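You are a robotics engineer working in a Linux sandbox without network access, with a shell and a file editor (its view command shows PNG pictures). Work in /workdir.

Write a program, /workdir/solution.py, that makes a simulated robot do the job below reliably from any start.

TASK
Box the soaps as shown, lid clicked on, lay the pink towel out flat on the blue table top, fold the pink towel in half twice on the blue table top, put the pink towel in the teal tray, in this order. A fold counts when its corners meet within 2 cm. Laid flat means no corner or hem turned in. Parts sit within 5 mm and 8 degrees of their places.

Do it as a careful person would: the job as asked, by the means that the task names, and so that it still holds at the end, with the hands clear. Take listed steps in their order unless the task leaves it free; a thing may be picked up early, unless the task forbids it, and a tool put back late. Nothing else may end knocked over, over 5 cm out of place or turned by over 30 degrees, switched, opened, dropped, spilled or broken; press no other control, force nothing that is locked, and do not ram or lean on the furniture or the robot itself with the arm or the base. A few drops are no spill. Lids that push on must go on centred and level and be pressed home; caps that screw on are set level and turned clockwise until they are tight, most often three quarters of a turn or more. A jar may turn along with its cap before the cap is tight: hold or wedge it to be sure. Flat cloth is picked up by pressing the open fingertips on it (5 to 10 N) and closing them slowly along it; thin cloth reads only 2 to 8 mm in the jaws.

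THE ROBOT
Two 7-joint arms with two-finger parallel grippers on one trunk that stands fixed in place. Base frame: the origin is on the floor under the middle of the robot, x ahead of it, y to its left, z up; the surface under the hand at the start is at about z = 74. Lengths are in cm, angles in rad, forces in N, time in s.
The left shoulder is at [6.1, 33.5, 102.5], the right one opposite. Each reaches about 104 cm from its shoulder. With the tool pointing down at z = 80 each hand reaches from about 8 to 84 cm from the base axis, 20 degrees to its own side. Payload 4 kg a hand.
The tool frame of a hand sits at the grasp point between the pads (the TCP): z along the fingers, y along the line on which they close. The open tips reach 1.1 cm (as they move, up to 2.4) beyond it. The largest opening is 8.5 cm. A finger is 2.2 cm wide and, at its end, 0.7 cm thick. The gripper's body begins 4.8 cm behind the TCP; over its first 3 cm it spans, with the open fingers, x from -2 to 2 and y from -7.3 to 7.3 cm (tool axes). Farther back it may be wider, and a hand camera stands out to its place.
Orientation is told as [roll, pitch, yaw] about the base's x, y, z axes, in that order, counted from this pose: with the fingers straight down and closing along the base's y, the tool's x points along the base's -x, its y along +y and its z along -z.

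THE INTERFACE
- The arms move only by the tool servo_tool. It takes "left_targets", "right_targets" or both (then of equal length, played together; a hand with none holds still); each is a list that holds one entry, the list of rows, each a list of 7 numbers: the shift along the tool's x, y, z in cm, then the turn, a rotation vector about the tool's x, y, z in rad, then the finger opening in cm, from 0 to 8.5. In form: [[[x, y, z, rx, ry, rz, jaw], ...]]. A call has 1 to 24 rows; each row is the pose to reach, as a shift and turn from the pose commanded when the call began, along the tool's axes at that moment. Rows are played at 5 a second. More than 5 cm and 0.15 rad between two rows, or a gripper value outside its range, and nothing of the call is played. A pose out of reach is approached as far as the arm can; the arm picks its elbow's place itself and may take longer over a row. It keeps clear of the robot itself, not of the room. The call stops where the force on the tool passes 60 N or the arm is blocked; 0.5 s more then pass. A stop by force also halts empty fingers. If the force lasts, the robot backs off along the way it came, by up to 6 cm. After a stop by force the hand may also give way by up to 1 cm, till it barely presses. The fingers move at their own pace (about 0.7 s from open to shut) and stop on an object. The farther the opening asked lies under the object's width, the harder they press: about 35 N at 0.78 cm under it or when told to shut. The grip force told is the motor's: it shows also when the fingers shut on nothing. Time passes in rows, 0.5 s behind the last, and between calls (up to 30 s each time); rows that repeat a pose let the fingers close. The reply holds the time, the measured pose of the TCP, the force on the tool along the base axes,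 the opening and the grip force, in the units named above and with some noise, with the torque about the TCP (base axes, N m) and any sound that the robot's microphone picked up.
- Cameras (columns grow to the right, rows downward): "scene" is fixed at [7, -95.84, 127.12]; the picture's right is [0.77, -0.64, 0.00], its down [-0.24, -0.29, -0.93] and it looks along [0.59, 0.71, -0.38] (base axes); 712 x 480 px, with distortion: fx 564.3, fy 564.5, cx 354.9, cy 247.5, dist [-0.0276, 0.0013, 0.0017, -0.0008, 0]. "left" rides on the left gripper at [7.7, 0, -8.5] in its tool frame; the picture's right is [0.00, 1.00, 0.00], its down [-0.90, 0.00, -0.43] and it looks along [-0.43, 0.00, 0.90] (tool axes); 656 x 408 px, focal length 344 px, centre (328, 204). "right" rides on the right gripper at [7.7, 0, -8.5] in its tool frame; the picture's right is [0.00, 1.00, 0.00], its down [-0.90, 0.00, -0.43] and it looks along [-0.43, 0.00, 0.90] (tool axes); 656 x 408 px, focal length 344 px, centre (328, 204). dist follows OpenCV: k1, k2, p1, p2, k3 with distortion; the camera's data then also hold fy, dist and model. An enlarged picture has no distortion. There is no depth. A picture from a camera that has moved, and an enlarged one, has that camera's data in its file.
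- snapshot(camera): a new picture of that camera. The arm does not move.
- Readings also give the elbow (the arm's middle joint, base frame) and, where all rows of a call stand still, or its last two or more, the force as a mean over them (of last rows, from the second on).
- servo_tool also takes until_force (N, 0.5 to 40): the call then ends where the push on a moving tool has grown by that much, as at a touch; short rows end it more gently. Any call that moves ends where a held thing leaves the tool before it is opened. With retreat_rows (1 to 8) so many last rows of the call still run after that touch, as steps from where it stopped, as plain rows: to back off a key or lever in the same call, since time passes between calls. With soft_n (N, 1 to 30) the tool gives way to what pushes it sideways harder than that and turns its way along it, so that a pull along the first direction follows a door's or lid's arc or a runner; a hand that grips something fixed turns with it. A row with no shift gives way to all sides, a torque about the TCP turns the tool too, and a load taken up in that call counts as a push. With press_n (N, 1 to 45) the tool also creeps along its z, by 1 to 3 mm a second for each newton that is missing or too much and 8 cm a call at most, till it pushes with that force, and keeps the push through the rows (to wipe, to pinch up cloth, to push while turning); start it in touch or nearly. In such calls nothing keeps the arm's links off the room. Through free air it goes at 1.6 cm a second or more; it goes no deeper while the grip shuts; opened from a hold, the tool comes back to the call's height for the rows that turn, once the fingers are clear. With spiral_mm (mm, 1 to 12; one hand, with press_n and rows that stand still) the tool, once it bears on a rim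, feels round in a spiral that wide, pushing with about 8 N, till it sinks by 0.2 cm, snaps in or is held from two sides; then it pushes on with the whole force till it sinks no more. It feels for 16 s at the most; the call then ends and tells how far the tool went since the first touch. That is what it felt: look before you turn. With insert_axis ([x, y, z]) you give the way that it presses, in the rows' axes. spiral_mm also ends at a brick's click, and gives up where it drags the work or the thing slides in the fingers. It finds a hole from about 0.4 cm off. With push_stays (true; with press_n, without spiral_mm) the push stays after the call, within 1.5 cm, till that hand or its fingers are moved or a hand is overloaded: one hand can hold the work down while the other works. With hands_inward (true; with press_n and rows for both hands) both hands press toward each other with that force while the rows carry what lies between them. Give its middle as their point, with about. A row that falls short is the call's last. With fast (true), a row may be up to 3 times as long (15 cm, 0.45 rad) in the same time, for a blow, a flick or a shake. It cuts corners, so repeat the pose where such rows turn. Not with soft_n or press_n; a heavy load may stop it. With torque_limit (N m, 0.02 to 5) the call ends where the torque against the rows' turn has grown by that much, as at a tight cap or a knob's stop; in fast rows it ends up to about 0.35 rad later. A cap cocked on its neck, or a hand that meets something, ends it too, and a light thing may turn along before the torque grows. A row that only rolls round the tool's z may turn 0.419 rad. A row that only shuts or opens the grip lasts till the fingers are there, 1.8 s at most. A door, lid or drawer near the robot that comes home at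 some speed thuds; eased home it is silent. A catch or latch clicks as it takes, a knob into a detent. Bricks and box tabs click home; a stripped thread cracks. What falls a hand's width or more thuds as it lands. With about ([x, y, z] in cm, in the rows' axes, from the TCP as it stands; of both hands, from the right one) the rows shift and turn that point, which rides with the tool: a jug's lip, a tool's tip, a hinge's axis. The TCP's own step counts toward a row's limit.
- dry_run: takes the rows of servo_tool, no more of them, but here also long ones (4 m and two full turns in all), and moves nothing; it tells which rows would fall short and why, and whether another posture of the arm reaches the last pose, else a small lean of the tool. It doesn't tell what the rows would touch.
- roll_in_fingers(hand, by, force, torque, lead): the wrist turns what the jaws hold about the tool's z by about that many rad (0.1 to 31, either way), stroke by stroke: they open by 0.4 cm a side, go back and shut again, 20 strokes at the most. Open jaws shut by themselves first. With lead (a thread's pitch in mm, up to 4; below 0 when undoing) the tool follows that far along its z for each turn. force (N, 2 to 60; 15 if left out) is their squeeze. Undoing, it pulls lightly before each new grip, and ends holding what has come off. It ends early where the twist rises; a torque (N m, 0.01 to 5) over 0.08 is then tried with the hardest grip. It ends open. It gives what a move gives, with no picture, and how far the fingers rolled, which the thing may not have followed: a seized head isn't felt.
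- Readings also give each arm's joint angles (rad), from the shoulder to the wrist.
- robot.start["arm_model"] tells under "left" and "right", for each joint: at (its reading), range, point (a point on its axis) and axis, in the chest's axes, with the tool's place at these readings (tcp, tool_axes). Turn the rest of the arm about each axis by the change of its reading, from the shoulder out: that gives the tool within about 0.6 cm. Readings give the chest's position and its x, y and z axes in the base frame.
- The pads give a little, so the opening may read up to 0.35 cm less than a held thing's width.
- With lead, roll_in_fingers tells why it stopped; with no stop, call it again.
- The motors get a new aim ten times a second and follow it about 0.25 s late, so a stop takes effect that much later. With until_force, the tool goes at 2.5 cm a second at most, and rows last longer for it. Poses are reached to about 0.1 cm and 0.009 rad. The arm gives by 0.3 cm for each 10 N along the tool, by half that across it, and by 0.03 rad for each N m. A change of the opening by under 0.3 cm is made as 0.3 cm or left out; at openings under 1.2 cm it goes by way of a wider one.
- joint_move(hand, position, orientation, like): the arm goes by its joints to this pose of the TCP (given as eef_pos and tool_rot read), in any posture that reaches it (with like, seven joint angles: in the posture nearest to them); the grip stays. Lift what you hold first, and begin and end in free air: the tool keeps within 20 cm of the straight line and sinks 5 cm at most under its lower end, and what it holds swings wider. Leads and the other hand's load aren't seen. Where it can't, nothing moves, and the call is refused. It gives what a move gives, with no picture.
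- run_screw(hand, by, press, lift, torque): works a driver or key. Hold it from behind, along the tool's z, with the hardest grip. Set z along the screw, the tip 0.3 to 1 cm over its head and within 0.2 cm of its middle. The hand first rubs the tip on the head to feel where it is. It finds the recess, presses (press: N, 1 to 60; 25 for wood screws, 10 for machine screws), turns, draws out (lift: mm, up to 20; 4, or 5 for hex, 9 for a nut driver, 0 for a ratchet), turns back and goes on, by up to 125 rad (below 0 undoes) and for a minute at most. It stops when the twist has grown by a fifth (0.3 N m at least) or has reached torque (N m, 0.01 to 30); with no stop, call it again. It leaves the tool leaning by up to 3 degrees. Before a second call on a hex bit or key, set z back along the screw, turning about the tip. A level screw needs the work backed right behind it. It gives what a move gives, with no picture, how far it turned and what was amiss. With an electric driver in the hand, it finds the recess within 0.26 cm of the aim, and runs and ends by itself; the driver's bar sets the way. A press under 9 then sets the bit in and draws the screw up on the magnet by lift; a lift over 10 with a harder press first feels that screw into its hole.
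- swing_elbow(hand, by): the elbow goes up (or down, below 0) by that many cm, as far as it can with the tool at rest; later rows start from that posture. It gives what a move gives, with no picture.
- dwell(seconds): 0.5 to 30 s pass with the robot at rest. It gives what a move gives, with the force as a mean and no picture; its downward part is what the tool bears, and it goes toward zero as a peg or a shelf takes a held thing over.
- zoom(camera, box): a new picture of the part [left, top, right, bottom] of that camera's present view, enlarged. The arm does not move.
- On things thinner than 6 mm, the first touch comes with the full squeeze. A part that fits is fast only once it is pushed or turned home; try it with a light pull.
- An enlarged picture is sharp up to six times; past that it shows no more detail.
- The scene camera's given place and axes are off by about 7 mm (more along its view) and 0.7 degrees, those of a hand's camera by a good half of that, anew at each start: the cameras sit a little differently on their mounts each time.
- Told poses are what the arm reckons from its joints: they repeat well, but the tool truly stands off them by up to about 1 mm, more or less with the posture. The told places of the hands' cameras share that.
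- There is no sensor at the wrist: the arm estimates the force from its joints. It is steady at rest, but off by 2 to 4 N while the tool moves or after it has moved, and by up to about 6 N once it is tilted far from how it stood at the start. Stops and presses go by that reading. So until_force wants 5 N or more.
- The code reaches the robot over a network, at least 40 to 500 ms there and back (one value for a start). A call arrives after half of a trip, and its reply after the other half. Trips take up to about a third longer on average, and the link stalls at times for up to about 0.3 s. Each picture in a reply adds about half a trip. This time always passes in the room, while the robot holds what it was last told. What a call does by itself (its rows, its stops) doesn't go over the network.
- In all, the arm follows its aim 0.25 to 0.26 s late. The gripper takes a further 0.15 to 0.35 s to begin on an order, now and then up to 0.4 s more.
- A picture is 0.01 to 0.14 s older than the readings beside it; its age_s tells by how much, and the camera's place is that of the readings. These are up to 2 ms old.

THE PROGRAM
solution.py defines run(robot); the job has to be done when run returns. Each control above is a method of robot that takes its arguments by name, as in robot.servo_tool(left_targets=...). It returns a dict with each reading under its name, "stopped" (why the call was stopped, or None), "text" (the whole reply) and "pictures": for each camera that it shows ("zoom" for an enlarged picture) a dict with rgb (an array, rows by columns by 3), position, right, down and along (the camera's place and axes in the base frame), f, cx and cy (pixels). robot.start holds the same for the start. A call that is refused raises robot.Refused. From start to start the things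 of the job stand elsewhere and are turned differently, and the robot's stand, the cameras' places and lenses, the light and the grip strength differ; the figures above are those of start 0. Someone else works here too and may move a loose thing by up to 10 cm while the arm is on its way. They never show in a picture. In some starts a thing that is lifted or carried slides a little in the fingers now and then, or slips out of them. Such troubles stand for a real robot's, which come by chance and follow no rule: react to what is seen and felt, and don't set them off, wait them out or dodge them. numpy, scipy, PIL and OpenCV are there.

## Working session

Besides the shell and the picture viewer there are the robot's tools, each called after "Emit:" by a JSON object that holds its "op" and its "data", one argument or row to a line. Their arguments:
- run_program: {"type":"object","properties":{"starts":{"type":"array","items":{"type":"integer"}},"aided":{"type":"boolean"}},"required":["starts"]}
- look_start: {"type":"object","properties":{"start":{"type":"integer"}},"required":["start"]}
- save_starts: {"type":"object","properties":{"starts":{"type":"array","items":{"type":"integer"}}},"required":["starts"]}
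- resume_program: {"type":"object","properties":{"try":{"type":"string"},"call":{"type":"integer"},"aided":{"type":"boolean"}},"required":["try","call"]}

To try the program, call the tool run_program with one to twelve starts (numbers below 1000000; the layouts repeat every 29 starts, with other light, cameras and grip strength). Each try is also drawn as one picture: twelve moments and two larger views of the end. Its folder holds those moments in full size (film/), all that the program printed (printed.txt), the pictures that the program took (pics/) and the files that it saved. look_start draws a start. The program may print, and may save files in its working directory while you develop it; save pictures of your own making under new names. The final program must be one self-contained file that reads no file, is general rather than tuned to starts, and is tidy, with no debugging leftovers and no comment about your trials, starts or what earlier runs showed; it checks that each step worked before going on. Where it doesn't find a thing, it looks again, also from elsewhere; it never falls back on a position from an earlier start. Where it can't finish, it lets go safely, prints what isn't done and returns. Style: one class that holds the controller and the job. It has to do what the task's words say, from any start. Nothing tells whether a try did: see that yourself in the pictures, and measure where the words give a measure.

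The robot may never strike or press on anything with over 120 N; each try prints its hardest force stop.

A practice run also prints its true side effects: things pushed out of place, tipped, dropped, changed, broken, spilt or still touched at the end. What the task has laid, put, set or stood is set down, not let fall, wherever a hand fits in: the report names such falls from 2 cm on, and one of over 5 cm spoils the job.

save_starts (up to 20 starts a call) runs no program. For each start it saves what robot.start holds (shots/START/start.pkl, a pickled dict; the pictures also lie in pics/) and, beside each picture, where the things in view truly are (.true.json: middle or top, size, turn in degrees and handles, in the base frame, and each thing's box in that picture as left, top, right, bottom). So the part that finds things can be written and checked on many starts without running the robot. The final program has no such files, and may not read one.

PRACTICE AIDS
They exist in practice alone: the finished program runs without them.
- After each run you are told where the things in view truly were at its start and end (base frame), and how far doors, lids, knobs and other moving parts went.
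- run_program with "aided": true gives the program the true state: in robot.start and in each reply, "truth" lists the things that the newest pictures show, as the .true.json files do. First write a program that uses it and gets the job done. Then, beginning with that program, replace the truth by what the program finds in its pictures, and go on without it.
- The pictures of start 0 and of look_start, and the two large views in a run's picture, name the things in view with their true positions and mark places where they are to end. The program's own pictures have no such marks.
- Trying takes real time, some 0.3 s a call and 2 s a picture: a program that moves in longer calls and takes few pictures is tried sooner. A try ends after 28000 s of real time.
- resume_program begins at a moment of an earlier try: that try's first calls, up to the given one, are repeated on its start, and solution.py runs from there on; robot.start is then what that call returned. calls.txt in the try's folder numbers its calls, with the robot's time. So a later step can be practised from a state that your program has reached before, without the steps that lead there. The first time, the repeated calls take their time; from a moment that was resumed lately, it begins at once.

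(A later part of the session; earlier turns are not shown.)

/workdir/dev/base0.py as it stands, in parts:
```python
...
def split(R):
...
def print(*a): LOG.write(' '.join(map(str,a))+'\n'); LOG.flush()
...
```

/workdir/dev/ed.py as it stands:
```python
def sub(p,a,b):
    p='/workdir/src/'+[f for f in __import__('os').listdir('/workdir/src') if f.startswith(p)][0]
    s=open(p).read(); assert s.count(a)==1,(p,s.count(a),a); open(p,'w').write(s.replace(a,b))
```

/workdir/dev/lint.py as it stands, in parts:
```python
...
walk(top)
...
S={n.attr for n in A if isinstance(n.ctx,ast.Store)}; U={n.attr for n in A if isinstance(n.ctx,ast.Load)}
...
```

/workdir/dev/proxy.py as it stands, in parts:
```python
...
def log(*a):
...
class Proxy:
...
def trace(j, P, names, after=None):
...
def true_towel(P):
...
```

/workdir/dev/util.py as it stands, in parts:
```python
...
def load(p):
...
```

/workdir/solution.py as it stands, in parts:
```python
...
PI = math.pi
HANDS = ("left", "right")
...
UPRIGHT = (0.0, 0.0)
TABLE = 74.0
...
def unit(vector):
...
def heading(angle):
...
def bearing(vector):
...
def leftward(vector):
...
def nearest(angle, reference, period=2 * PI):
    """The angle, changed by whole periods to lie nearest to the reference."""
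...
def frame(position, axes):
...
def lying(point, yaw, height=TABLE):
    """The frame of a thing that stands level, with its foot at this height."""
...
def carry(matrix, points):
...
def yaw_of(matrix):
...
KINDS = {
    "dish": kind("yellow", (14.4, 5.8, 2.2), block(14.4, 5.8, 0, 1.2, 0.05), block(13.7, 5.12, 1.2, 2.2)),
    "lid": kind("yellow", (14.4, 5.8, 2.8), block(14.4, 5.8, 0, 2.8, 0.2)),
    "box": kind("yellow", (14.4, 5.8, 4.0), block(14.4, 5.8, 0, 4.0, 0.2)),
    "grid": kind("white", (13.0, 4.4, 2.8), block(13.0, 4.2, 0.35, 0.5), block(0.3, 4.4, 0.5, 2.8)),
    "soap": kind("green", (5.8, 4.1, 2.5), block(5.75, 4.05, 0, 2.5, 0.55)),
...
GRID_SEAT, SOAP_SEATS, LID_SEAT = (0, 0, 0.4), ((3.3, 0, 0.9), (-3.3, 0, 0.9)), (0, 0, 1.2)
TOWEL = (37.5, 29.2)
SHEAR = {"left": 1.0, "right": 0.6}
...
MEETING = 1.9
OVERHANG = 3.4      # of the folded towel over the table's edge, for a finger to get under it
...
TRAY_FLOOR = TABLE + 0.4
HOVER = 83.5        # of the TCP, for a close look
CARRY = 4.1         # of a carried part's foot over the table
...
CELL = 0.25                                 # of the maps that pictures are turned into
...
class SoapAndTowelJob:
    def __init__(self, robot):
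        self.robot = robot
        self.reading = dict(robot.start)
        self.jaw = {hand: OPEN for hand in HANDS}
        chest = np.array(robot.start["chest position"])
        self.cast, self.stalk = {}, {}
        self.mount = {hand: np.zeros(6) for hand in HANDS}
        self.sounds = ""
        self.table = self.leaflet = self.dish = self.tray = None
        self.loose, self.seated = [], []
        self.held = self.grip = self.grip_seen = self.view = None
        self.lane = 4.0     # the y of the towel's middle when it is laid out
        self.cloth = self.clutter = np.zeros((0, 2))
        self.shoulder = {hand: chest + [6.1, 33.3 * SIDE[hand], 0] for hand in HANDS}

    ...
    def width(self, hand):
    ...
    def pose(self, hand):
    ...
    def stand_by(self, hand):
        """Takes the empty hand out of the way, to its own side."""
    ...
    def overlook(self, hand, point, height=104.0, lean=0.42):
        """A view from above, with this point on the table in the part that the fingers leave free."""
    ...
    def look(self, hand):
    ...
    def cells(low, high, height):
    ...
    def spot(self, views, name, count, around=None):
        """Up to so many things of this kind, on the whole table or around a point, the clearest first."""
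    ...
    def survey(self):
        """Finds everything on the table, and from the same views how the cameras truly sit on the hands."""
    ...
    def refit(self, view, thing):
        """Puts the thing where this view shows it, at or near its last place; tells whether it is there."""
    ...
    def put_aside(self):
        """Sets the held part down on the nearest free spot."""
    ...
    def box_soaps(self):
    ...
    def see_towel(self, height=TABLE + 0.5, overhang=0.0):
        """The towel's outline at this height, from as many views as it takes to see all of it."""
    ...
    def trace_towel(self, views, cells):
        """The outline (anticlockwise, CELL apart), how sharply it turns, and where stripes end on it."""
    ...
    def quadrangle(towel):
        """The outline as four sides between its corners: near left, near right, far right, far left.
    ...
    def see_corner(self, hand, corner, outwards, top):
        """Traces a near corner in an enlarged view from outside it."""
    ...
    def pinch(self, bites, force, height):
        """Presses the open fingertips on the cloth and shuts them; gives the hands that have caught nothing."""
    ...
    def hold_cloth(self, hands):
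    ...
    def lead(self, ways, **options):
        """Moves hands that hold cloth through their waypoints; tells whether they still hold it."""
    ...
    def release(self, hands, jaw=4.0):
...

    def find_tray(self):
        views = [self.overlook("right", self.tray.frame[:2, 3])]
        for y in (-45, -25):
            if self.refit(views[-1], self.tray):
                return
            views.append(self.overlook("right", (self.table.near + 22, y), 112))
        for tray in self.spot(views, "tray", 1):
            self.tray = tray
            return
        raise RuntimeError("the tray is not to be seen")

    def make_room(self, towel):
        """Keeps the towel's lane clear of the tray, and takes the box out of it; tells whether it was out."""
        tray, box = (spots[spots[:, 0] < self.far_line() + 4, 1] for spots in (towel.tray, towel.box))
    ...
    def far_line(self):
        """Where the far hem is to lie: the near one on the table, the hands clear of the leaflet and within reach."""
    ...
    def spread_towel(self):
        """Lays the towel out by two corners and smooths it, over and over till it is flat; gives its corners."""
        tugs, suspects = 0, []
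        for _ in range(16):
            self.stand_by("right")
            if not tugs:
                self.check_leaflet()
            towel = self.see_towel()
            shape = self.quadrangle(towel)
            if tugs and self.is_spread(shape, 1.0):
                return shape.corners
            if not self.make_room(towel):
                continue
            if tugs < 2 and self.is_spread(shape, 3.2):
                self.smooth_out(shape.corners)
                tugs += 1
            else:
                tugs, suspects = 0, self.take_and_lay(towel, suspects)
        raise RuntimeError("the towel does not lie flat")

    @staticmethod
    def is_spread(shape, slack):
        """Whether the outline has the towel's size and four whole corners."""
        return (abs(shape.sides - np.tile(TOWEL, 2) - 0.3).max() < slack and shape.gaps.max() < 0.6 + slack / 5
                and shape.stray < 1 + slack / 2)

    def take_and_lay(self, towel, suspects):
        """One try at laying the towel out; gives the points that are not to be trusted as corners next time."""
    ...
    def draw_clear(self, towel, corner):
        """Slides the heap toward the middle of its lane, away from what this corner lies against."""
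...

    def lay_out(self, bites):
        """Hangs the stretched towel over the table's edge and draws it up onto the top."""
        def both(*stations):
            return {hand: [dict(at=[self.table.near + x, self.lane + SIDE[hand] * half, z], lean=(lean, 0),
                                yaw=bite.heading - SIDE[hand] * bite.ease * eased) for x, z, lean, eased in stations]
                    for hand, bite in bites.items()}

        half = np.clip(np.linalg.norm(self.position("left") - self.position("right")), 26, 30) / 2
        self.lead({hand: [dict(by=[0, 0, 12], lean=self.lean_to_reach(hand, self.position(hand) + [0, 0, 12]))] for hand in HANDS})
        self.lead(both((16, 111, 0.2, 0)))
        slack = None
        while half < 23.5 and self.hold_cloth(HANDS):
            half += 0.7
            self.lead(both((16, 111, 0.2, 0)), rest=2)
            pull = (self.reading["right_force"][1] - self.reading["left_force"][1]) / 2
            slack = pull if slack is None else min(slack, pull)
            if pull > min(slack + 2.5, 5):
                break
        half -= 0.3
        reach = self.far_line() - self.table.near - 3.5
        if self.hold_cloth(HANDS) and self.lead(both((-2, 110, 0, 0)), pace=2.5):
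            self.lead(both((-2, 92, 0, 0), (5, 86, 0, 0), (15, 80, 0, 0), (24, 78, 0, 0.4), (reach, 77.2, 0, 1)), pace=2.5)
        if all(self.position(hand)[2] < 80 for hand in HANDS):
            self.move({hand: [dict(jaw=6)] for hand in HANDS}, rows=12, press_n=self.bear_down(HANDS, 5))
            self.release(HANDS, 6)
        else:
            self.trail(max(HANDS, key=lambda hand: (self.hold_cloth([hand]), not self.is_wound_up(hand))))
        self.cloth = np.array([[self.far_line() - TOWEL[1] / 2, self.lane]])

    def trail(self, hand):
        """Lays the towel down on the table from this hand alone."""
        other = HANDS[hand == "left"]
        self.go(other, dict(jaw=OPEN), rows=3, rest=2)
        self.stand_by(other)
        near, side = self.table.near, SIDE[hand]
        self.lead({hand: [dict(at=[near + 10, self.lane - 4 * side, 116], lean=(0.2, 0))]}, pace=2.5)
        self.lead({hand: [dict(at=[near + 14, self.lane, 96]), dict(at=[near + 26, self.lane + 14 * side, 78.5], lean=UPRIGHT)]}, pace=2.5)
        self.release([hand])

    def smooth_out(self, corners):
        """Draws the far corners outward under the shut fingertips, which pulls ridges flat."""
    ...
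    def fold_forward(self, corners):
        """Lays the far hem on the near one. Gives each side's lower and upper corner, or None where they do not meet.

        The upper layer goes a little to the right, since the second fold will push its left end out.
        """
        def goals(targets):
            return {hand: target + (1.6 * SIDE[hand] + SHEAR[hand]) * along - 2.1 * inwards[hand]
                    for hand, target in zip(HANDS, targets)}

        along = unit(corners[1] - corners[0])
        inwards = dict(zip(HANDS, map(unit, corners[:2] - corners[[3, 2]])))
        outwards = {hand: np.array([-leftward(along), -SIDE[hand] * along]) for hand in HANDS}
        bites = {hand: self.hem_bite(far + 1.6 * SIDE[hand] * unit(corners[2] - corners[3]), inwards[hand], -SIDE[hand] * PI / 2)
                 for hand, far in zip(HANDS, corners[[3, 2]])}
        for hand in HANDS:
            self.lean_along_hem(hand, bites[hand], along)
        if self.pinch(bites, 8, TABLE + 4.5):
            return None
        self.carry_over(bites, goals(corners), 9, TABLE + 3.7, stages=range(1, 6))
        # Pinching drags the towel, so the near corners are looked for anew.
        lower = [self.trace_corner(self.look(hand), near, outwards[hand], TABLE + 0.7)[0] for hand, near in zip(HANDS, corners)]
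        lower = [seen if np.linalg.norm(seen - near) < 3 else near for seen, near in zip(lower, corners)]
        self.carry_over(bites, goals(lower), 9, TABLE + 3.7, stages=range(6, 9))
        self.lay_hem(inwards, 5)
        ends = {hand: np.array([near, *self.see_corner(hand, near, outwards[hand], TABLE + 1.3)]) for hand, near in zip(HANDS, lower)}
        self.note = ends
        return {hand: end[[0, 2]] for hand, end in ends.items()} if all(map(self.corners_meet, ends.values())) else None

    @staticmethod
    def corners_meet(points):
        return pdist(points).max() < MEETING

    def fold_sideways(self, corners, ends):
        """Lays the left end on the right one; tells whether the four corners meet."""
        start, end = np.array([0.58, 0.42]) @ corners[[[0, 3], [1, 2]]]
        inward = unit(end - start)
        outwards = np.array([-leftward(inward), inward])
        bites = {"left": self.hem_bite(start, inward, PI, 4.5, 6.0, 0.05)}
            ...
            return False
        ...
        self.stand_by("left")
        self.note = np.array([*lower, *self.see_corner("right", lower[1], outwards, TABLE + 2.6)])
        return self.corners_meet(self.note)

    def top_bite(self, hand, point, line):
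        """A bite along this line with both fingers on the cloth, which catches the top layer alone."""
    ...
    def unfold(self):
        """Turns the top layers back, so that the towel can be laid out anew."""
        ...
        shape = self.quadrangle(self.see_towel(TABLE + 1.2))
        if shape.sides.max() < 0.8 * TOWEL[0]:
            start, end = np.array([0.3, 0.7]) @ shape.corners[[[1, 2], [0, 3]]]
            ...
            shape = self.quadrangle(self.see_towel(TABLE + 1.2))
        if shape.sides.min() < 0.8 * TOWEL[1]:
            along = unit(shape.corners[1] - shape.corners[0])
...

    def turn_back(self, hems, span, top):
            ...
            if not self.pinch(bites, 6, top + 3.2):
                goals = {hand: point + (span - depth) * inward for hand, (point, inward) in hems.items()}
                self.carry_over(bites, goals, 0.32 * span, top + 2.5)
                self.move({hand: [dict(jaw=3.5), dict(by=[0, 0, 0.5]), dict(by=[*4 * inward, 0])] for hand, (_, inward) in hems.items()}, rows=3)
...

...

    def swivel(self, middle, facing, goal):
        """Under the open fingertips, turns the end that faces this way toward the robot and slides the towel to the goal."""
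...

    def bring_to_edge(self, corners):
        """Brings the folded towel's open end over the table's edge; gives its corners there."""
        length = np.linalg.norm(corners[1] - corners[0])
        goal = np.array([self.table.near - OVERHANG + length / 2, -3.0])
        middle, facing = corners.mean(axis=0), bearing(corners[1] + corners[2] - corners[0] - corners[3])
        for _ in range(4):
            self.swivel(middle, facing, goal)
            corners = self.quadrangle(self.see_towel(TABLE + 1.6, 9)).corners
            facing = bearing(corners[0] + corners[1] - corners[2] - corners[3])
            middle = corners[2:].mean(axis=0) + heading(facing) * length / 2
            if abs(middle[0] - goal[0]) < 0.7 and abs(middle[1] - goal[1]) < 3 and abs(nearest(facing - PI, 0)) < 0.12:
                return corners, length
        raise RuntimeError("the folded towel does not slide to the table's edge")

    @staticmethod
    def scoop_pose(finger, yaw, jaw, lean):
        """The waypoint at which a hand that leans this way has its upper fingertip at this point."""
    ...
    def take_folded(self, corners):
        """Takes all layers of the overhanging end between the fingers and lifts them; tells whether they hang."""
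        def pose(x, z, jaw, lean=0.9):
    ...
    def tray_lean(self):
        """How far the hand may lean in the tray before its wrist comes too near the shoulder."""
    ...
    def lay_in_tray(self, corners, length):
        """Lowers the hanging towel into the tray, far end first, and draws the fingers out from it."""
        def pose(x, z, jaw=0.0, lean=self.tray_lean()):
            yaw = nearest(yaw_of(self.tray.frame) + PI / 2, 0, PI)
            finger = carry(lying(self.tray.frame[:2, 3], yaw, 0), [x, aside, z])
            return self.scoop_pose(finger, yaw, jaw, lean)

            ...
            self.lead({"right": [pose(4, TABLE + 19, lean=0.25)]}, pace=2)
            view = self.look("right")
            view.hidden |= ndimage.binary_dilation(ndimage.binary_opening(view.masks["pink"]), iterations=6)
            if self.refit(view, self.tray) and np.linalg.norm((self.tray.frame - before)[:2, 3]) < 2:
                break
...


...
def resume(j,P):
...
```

View /workdir/tmp/m.png

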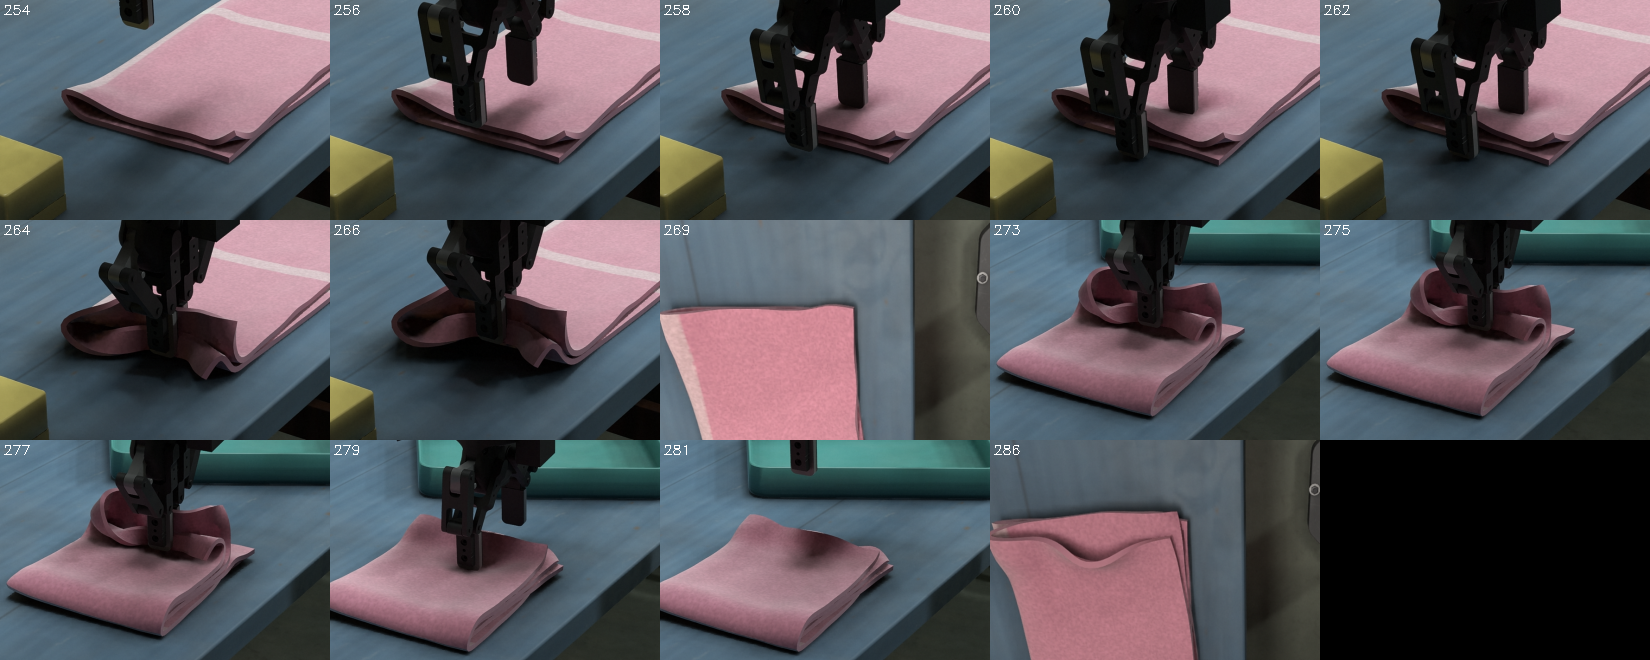

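```bash
cd /workdir && cat > tmp/e.py <<'E'
exec(open('/workdir/dev/ed.py').read())
sub('i_','''        ends = {hand: np.array([near, *self.see_corner(hand, near, outwards[hand], TABLE + 1.3)]) for hand, near in zip(HANDS, lower)}
        self.note = ends
        return {hand: end[[0, 2]] for hand, end in ends.items()} if all(map(self.corners_meet, ends.values())) else None

    @staticmethod
    def corners_meet(points):
        return pdist(points).max() < MEETING
''','''        ends = {hand: self.layer_corners(hand, [near], outwards[hand], TABLE + 1.4) for hand, near in zip(HANDS, lower)}
        return {hand: end[[0, -1]] for hand, end in ends.items()} if all(map(self.corners_meet, ends.values())) else None

    def layer_corners(self, hand, covered, outwards, top):
        """The corners of the covered layers as last seen, but within the outline, then the outline's and the top layer's."""
        outline, upper = self.see_corner(hand, covered[-1], outwards, top)
        return np.array([*outline + np.minimum((covered - outline) @ outwards.T, 0) @ outwards, outline, upper])

    @staticmethod
    def corners_meet(points):
        return pdist(points).max() < MEETING
''')
sub('i_','''        self.note = np.array([*lower, *self.see_corner("right", lower[1], outwards, TABLE + 2.6)])
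        return self.corners_meet(self.note)
''','''        return self.corners_meet(self.layer_corners("right", lower, outwards, TABLE + 2.6))

    def fold_twice(self, corners):
        """Gives the folded towel's corners, or None where a fold has not come out."""
        ends = self.fold_forward(corners)
        half = ends and self.see_rectangle(HALF, TABLE + 1.1)
        quarter = half and self.fold_sideways(half.corners, ends) and self.see_rectangle(QUARTER, TABLE + 1.6)
        return quarter.corners if quarter else None

    def see_rectangle(self, size, height):
        """The towel's shape, if it has about this size."""
        self.stand_by("right")
        shape = self.quadrangle(self.see_towel(height))
        return shape if abs(shape.sides - np.tile(size, 2)).max() < 2 and shape.stray < 2 else None
''')
sub('i_','''        if shape.sides.max() < 0.8 * TOWEL[0]:''','''        if abs(shape.sides - np.tile(QUARTER, 2)).max() < 6:''')
sub('i_','''        if shape.sides.min() < 0.8 * TOWEL[1]:''','''        if abs(shape.sides - np.tile(HALF, 2)).max() < 7:''')
sub('i_','''                goals = {hand: point + (span - depth) * inward for hand, (point, inward) in hems.items()}
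''','''                limits = self.far_line() - 3, self.lane + TOWEL[0] / 2
                goals = {hand: np.minimum(point + (span - depth) * inward, limits) for hand, (point, inward) in hems.items()}
''')
sub('b2','TOWEL = (37.5, 29.2)','TOWEL, HALF, QUARTER = (37.5, 29.2), (38.2, 14.8), (19.3, 15.2)')
sub('h_','''            if not self.make_room(towel):
                continue
            if tugs < 2 and self.is_spread(shape, 3.2):
                self.smooth_out(shape.corners)
                tugs += 1
            else:
                tugs, suspects = 0, self.take_and_lay(towel, suspects)
''','''            if not self.make_room(towel):
                continue
            if tugs < 2 and self.is_spread(shape, 3.2):
                self.smooth_out(shape.corners)
                tugs += 1
                continue
            tugs = 0
            if (self.beyond_rim(towel.area) < -1).mean() > 0.2:
                self.take_out(towel)
            elif (towel.outline[:, 0] < self.table.near + 0.6).sum() * CELL > 6:
                self.draw_clear(towel, towel.outline[towel.outline[:, 0].argmin()])
            else:
                suspects = self.take_and_lay(towel, suspects)
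''')
sub('h_','''    def lay_out(self, bites):''','''    def beyond_rim(self, points):
        """How far these points lie outside the tray's rim; below zero inside it."""
        inside = (points - self.tray.frame[:2, 3]) @ self.tray.frame[:2, :2]
        return (abs(inside) - KINDS["tray"].size[:2] / 2).max(axis=1)

    def take_out(self, towel):
        """Lifts the towel out of the tray by the top layer's near left corner, so that it falls open."""
        self.stand_by("left")
        self.find_tray()
        firm = np.minimum(KDTree(towel.outline).query(towel.area)[0], abs(self.beyond_rim(towel.area)))
        point = towel.area[np.argmax(towel.area @ [-1, 1] + 9 * np.minimum(firm, 3))] + [1, 0]
        if not self.pinch({"right": self.top_bite("right", point, [1, 0])}, 6, TABLE + 7):
            self.lead({"right": [dict(at=[*self.tray.frame[:2, 3], TABLE + 25]), dict(by=[0, 0, 24])]}, pace=2)
            self.trail("right")

    def lay_out(self, bites):''')
sub('h_','''[near + 26, self.lane + 14 * side, 78.5], lean=UPRIGHT)]}, pace=2.5)
        self.release([hand])
''','''[near + 26, self.lane + 14 * side, 78.5], lean=UPRIGHT)]}, pace=2.5)
        self.release([hand])
        self.cloth = np.array([[near + 18, self.lane]])
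''')
sub('j_','''        """Brings the folded towel's open end over the table's edge; gives its corners there."""
        length = np.linalg.norm(corners[1] - corners[0])
        goal = np.array([self.table.near - OVERHANG + length / 2, -3.0])
        middle, facing = corners.mean(axis=0), bearing(corners[1] + corners[2] - corners[0] - corners[3])
        for _ in range(4):
            self.swivel(middle, facing, goal)
            corners = self.quadrangle(self.see_towel(TABLE + 1.6, 9)).corners
            facing = bearing(corners[0] + corners[1] - corners[2] - corners[3])
            middle = corners[2:].mean(axis=0) + heading(facing) * length / 2
            if abs(middle[0] - goal[0]) < 0.7 and abs(middle[1] - goal[1]) < 3 and abs(nearest(facing - PI, 0)) < 0.12:
                return corners, length
        raise RuntimeError("the folded towel does not slide to the table's edge")
''','''        """Brings the folded towel's open end over the table's edge; gives its corners there, or None."""
        goal = np.array([self.table.near - OVERHANG + length / 2, -3.0])
        middle, facing = corners.mean(axis=0), bearing(corners[1] + corners[2] - corners[0] - corners[3])
        for _ in range(4):
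            self.swivel(middle, facing, goal)
            corners = self.quadrangle(self.see_towel(TABLE + 1.6, 9)).corners
            facing = bearing(corners[0] + corners[1] - corners[2] - corners[3])
            middle = corners[2:].mean(axis=0)
            middle += heading(facing) * (length / 2 + (corners[3] - middle) @ heading(facing))
            if abs(middle[0] - goal[0]) < 0.7 and abs(middle[1] - goal[1]) < 3 and abs(nearest(facing - PI, 0)) < 0.12:
                return corners
        return None
''')
sub('j_','def bring_to_edge(self, corners):','def bring_to_edge(self, corners, length):')
sub('j_','''    def swivel(''','''    def put_in_tray(self, corners):
        """Tells whether the folded towel has come to lie in the tray as it was."""
        self.find_tray()
        self.stand_by("right")
        corners = self.bring_to_edge(corners, length := np.linalg.norm(corners[1] - corners[0]))
        if corners is None or not self.take_folded(corners):
            self.release(["right"])
            return False
        self.lay_in_tray(corners, length)
        return self.lies_in_tray()

    def lies_in_tray(self):
        """Looks whether all of the towel is within the rim, with its corners together."""
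        view, middle = self.find_tray(), self.tray.frame[:2, 3]
        towel = self.trace_towel([view], self.cells(middle - 25, middle + 25, TRAY_FLOOR + 1.5))
        if towel is None:
            return False
        self.cloth, shape, way = towel.area, self.quadrangle(towel), self.tray_way()
        if self.beyond_rim(towel.outline).max() > 0 or abs(np.sort(shape.sides) - np.repeat(QUARTER[::-1], 2)).max() > 3:
            return False
        outwards = np.array([-heading(way), leftward(heading(way))])
        corner = shape.corners[np.argmax(shape.corners @ outwards.sum(axis=0))]
        return self.corners_meet(self.see_corner("right", corner, outwards, TRAY_FLOOR + 2.6))

    def tray_way(self):
        """The bearing of the tray's length, away from the robot."""
        return nearest(yaw_of(self.tray.frame) + PI / 2, 0, PI)

    def swivel(''')
sub('j_','''            yaw = nearest(yaw_of(self.tray.frame) + PI / 2, 0, PI)
            finger = carry(lying(self.tray.frame[:2, 3], yaw, 0), [x, aside, z])
            return self.scoop_pose(finger, yaw, jaw, lean)''','''            finger = carry(lying(self.tray.frame[:2, 3], self.tray_way(), 0), [x, aside, z])
            return self.scoop_pose(finger, self.tray_way(), jaw, lean)''')
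sub('h_','''    def find_tray(self):
        views = [self.overlook("right", self.tray.frame[:2, 3])]
        for y in (-45, -25):
            if self.refit(views[-1], self.tray):
                return
            views.append(self.overlook("right", (self.table.near + 22, y), 112))
        for tray in self.spot(views, "tray", 1):
            self.tray = tray
            return
        raise RuntimeError("the tray is not to be seen")
''','''    def find_tray(self):
        """Finds the tray anew and gives a view of it."""
        for point, height in [(self.tray.frame[:2, 3], 104)] + [((self.table.near + 22, y), 112) for y in (-45, -25)]:
            view = self.overlook("right", point, height)
            if self.refit(self.without_towel(view), self.tray):
                return view
        raise RuntimeError("the tray is not to be seen")

    @staticmethod
    def without_towel(view):
        towel = ndimage.binary_dilation(ndimage.binary_opening(view.masks["pink"]), iterations=4)
        return Record(**dict(vars(view), hidden=view.hidden | towel))
''')
sub('j_','''            view = self.look("right")
            view.hidden |= ndimage.binary_dilation(ndimage.binary_opening(view.masks["pink"]), iterations=6)
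            if self.refit(view, self.tray) and np.linalg''','''            if self.refit(self.without_towel(self.look("right")), self.tray) and np.linalg''')
sub('b2','''HOVER = 83.5 ''','''STEPS = ("box the soaps", "lay the towel out flat", "fold the towel in half twice", "put the towel in the tray")
HOVER = 83.5 ''')
sub('c_','''        self.sounds = ""
''','''        self.sounds = ""
        self.steps_done = 0
''')
open('/workdir/src/k_job.py','w').write('''
    # ------------------------------------------------------------------ the job

    def work(self):
        try:
            self.survey()
            self.stand_by("right")
            self.box_soaps()
            self.finish_towel()
        except (RuntimeError, self.robot.Refused) as trouble:
            print("Stopped:", trouble)
        try:
            self.clear_hands()
        except self.robot.Refused as trouble:
            print("The hands are not clear:", trouble)
        if self.steps_done < len(STEPS):
            print("Not done:", "; ".join(STEPS[self.steps_done:]))

    def finish_towel(self):
        """Does the towel's steps in their order, and begins again with the first where one has not come out."""
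        for _ in range(8):
            self.steps_done = 1
            flat = self.spread_towel()
            self.steps_done = 2
            folded = self.fold_twice(flat)
            if folded is None:
                self.unfold()
                continue
            self.steps_done = 3
            if self.put_in_tray(folded):
                self.steps_done = 4
                return
        raise RuntimeError("the towel's corners do not stay together")

    def clear_hands(self):
        """Sets down what is still held and draws both hands back."""
        if self.held is not None:
            self.put_aside()
        for hand in HANDS:
            if self.jaw[hand] == 0 and self.hold_cloth([hand]):
                self.trail(hand)
        for hand in HANDS:
            self.stand_by(hand)


def run(robot):
    SoapAndTowelJob(robot).work()
''')
E
python3 tmp/e.py; cat > dev/full.py <<'E'
def dump(j,P,name):
    _pk.dump({k:v for k,v in vars(j).items() if k not in('robot','view') and not callable(v)},open(name+'.pkl','wb')); log('DUMP',name,'call',P.n)
START=int(_os.getcwd().split('start')[-1].split('/')[0]) if 'start' in _os.getcwd() else -1
def C(P): return np.array(P.T['pink towel'][0]['own_corners'])
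def J(x): return str(np.round(x,1).tolist()).replace(' ','')
HOOK=lambda j,P,S:None
def run(robot):
    import traceback,glob
    t0=_time.time(); P=Proxy(robot); robot.start.setdefault('chest position',[0,0,102.48]); j=SoapAndTowelJob(P); S=Record(k=None,est=[],n=0)
    def hands(): return ' '.join('%s %s w%.2f'%(h[0],J(j.pose(h)[:4]),j.width(h)) for h in HANDS)
    def four(tag,out,ok):
        T=C(P)[S.k,:2]; R=(T-T[1])@np.array([out,-leftward(out)]).T
        log(tag,ok,'gap %.2f'%pdist(T).max(),'est',J(S.est[-1:]),'o/u/l',J(R[[0,3,2]]),'z',J(C(P)[S.k[[0,3,2,1]],2]-74)); S.est=[]
    def after(n):
        if n=='make_room': return 'lane %.1f near %.1f far %.1f '%(j.lane,j.table.near,j.far_line())
        if n=='see_towel': return '\n      '+true_towel(P)
        if n in('pinch','lay_out','take_folded','trail'): return hands()
    def wrap(n,post):
        f=getattr(j,n)
        def g(*a,**k): r=f(*a,**k); post(r,*a); return r
        setattr(j,n,g)
    def flat(c):
        S.k=np.linalg.norm(c[:,None]-C(P)[:,:2],axis=2).argmin(1); S.F=C(P)[S.k,:2]; S.n+=1; log('FLAT open',P.T['pink towel'][0]['lies_open'],'top',P.T['pink towel'][0]['top_z'],'t %.0f'%P.t); dump(j,P,'flat%d'%S.n)
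    def half(e,c):
        A=np.array([-unit(c[0]-c[3]),-unit(c[1]-c[0])]).T; T=C(P)[S.k,:2]
        log('HALF',e is not None,'gaps',J([np.linalg.norm(T[3]-T[0]),np.linalg.norm(T[2]-T[1])]),'est',J(S.est),'L,R',J((T[[3,2]]-T[:2])@A),'crept',J((T-S.F)[:2]@A)); S.est=[]
    def final(r):
        t=P.T['teal tray'][0]; four('FINAL',-heading(j.tray_way()),r); dump(j,P,'tray%d'%S.n); log('     lean %.2f'%j.tray_lean(),'rim',J(j.beyond_rim(C(P)[:,:2])))
    if 'truth' in robot.start:
        wrap('corners_meet',lambda r,p:S.est.append(pdist(p).max())); wrap('spread_towel',flat); wrap('fold_forward',half)
        wrap('fold_sideways',lambda r,c,e:four('QUARTER',-leftward(unit(c[2]-c[1])),r)); wrap('lies_in_tray',final); wrap('box_soaps',lambda r:dump(j,P,'boxed'))
        wrap('see_rectangle',lambda r,s,h:r or log('UNF shape')); wrap('bring_to_edge',lambda c,*a:c is None or four('EDGE',unit(c[0]-c[3]),''))
    trace(j,P,'settle_posture install slide look_round park_box make_room draw_clear take_folded lay_in_tray unfold turn_back take_out trail find_tray see_towel quadrangle pinch smooth_out lay_out'.split(),after)
    try:
        if robot.start.get('t',1)>0:
            runs,name=open('/workdir/tmp/resume.txt').read().split(); f=[g for r in runs.split(',') for g in glob.glob('/workdir/runs/%s_start%d/%s.pkl'%(r,START,name))][0]
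            vars(j).update(_pk.load(open(f,'rb'))); P.R.update({k:v for k,v in j.reading.items() if k not in('pictures','truth','text','arm_model')})
            if name=='boxed' or name[:4]in('flat','tray'): j.survey=j.box_soaps=lambda:None
        HOOK(j,P,S); j.work(); dump(j,P,'end')
    except Exception: log(traceback.format_exc()); print(traceback.format_exc()[-200:])
    log('END',_time.strftime('%T'),P.t,int(_time.time()-t0),'steps',j.steps_done)
E
cat > dev/h_redo.py <<'E'
def HOOK(j,P,S):
    "forces one redo from the tray or one unfold"
    name={0:'lies_in_tray',1:'fold_sideways',2:'lies_in_tray',3:'fold_forward'}[START%4]; f=getattr(j,name); n=[0]
    def g(*a):
        r=f(*a); n[0]+=1
        return r if n[0]>1 else None
    setattr(j,name,g)
E
cat > res.sh <<'E'
#!/bin/bash
for d in /workdir/runs/$1*; do echo "== ${d##*/} $(grep -c lay_out $d/log.txt) lays, $(grep -c 'slide ' $d/log.txt) slides, $(grep -c look_round $d/log.txt) looks, $(grep -c 'pinch  -> \[[lr]' $d/log.txt) misses"; grep -h "^FLAT\|^HALF\|^QUARTER\|^UNF\|^FINAL\|Error\|^END\|${2:-zzzz}" $d/log.txt | sed 's/, /,/g' | cut -c1-${W:-160}; done
E
cat > mk.sh <<'E'
#!/bin/bash
# mk.sh [dev files...]   (no args: final plain build)
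cd /workdir
if [ -z "$1" ]; then cat src/*.py > solution.py; else cat src/*.py dev/proxy.py "$@" > solution.py; fi
python3 dev/lint.py && wc -l solution.py
E
./mk.sh dev/full.py dev/h_redo.py; cp -r src bak/src_0300
```

```text
1784 solution.py
```

Emit:
{"op": "run_program", "data": {
  "starts": [8,13,14,11],
  "aided": true
}}

```text
start 8: the program ran to its end; ended at 3389 s after 1592 calls; force stops 0; side effects: none; picture: runs/049_start8/film.png
truly, at the start (base frame, cm): soap dish middle [64.7, 16.7, 75.1], turned -110.0 degrees; drain grid middle [47.4, 12.8, 75.4], turned -106.0 degrees; green soap middle [48.8, 39.4, 75.2], turned 11.0 degrees; green soap middle [45.4, 25.0, 75.2], turned 14.0 degrees; soap dish lid middle [79.1, 26.0, 75.4], turned 171.0 degrees; pink towel middle [65.5, -3.2, 76.0], its own corners [[74.9, -1.0, 74.3], [68.0, -12.8, 74.3], [67.7, -17.7, 74.7], [63.3, 8.5, 74.9]], 30% lying open; blue table top top [74.2, -8.0, 74.0], turned -90.0 degrees; towel tray top [58.3, -42.7, 74.4], turned -115.0 degrees
truly, at the end (base frame, cm): soap dish middle [56.2, 35.8, 75.1], turned 180.0 degrees; soap dish lid middle [56.2, 35.8, 76.6], turned -180.0 degrees; pink towel middle [56.9, 4.8, 74.3], its own corners [[73.1, 21.8, 74.3], [71.4, -13.8, 74.3], [41.7, -13.1, 74.3], [44.0, 23.8, 75.8]], 99% lying open; blue table top top [74.2, -8.0, 74.0], turned -90.0 degrees; teal tray middle [56.6, -45.7, 75.7], turned -114.0 degrees
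Stopped: the towel's corners do not stay together
Not done: fold the towel in half twice; put the towel in the tray

start 13: the program ran to its end; ended at 3596 s after 1486 calls; force stops 0; side effects: none; picture: runs/049_start13/film.png
truly, at the start (base frame, cm): soap dish middle [62.5, 23.9, 75.1], turned -101.0 degrees; drain grid middle [48.4, 24.2, 75.4], turned 166.0 degrees; green soap middle [59.7, 48.0, 75.2], turned 130.0 degrees; green soap middle [51.1, 11.3, 75.2], turned -124.0 degrees; soap dish lid middle [78.3, 20.3, 75.4], turned 176.0 degrees; pink towel middle [64.1, -8.7, 76.0], its own corners [[73.6, -7.5, 74.3], [65.8, -18.4, 74.3], [63.7, -23.9, 75.8], [63.4, 3.9, 74.9]], 31% lying open; blue table top top [74.2, -3.0, 74.0], turned -90.0 degrees; towel tray top [63.3, -38.4, 74.4], turned -83.0 degrees
truly, at the end (base frame, cm): soap dish middle [56.2, 35.8, 75.1], turned 1.0 degrees; soap dish lid middle [56.2, 35.8, 76.6], turned -180.0 degrees; pink towel middle [63.2, 7.2, 74.6], its own corners [[68.2, 26.2, 75.1], [44.3, -2.4, 74.7], [71.1, -14.4, 74.3], [78.5, 21.2, 74.3]], 74% lying open; blue table top top [74.2, -3.0, 74.0], turned -90.0 degrees; towel tray top [62.5, -38.5, 74.4], turned -82.0 degrees; teal tray middle [62.5, -38.5, 75.7], turned -82.0 degrees
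Stopped: the towel's corners do not stay together
Not done: fold the towel in half twice; put the towel in the tray

start 14: the program ran to its end; ended at 3285 s after 1468 calls; force stops 0; side effects: none; picture: runs/049_start14/film.png
truly, at the start (base frame, cm): soap dish middle [56.3, 9.5, 75.1], turned -4.0 degrees; drain grid middle [61.5, 23.7, 75.4], turned -128.0 degrees; green soap middle [43.5, 27.2, 75.2], turned -32.0 degrees; green soap middle [48.8, -5.3, 75.2], turned 148.0 degrees; soap dish lid middle [77.7, 17.8, 75.4], turned -94.0 degrees; pink towel middle [57.8, -16.5, 76.1], its own corners [[66.7, -13.1, 74.3], [61.8, -25.7, 74.3], [61.2, -31.3, 74.3], [54.6, -4.7, 74.9]], 30% lying open; blue table top top [74.2, -13.0, 74.0], turned -90.0 degrees; towel tray top [58.6, -43.1, 74.4], turned -95.0 degrees; teal tray middle [58.6, -43.1, 75.7], turned -95.0 degrees
truly, at the end (base frame, cm): soap dish middle [56.3, 35.9, 75.1], turned 0.0 degrees; soap dish lid middle [56.3, 35.9, 76.6], turned 0.0 degrees; pink towel middle [64.6, 6.2, 75.0], its own corners [[70.5, 23.6, 75.9], [45.2, -1.5, 74.6], [68.8, -15.5, 76.0], [69.3, 21.3, 76.1]], 58% lying open; blue table top top [74.2, -13.0, 74.0], turned -90.0 degrees; towel tray top [57.6, -42.9, 74.4], turned -94.0 degrees; teal tray middle [57.6, -42.9, 75.7], turned -94.0 degrees
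Stopped: the towel's corners do not stay together
Not done: fold the towel in half twice; put the towel in the tray

start 11: the program ran to its end; ended at 2075 s after 832 calls; force stops 0; side effects: none; picture: runs/049_start11/film.png
truly, at the start (base frame, cm): soap dish middle [60.9, 15.8, 75.1], turned -97.0 degrees; drain grid middle [46.0, 26.1, 75.4], turned 18.0 degrees; green soap middle [45.5, 39.0, 75.2], turned 147.0 degrees; green soap middle [43.2, -2.3, 75.2], turned 178.0 degrees; soap dish lid middle [74.9, 26.3, 75.4], turned -100.0 degrees; pink towel middle [54.2, -11.9, 76.1], its own corners [[63.7, -10.1, 75.6], [55.9, -21.5, 74.3], [53.7, -26.7, 76.0], [53.6, 0.3, 75.0]], 29% lying open; blue table top top [69.2, -8.0, 74.0], turned -90.0 degrees; towel tray top [60.9, -46.4, 74.4], turned -91.0 degrees
truly, at the end (base frame, cm): soap dish middle [51.2, 35.8, 75.1], turned 0.0 degrees; soap dish lid middle [51.2, 35.8, 76.6], turned -180.0 degrees; pink towel middle [60.8, -44.2, 76.1], its own corners [[51.5, -39.4, 76.3], [51.7, -39.8, 75.8], [51.6, -39.0, 74.7], [51.8, -38.8, 77.1]], 25% lying open; blue table top top [69.2, -8.0, 74.0], turned -90.0 degrees; towel tray top [60.9, -46.4, 74.4], turned -91.0 degrees; teal tray middle [60.9, -46.4, 75.7], turned -91.0 degrees
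```

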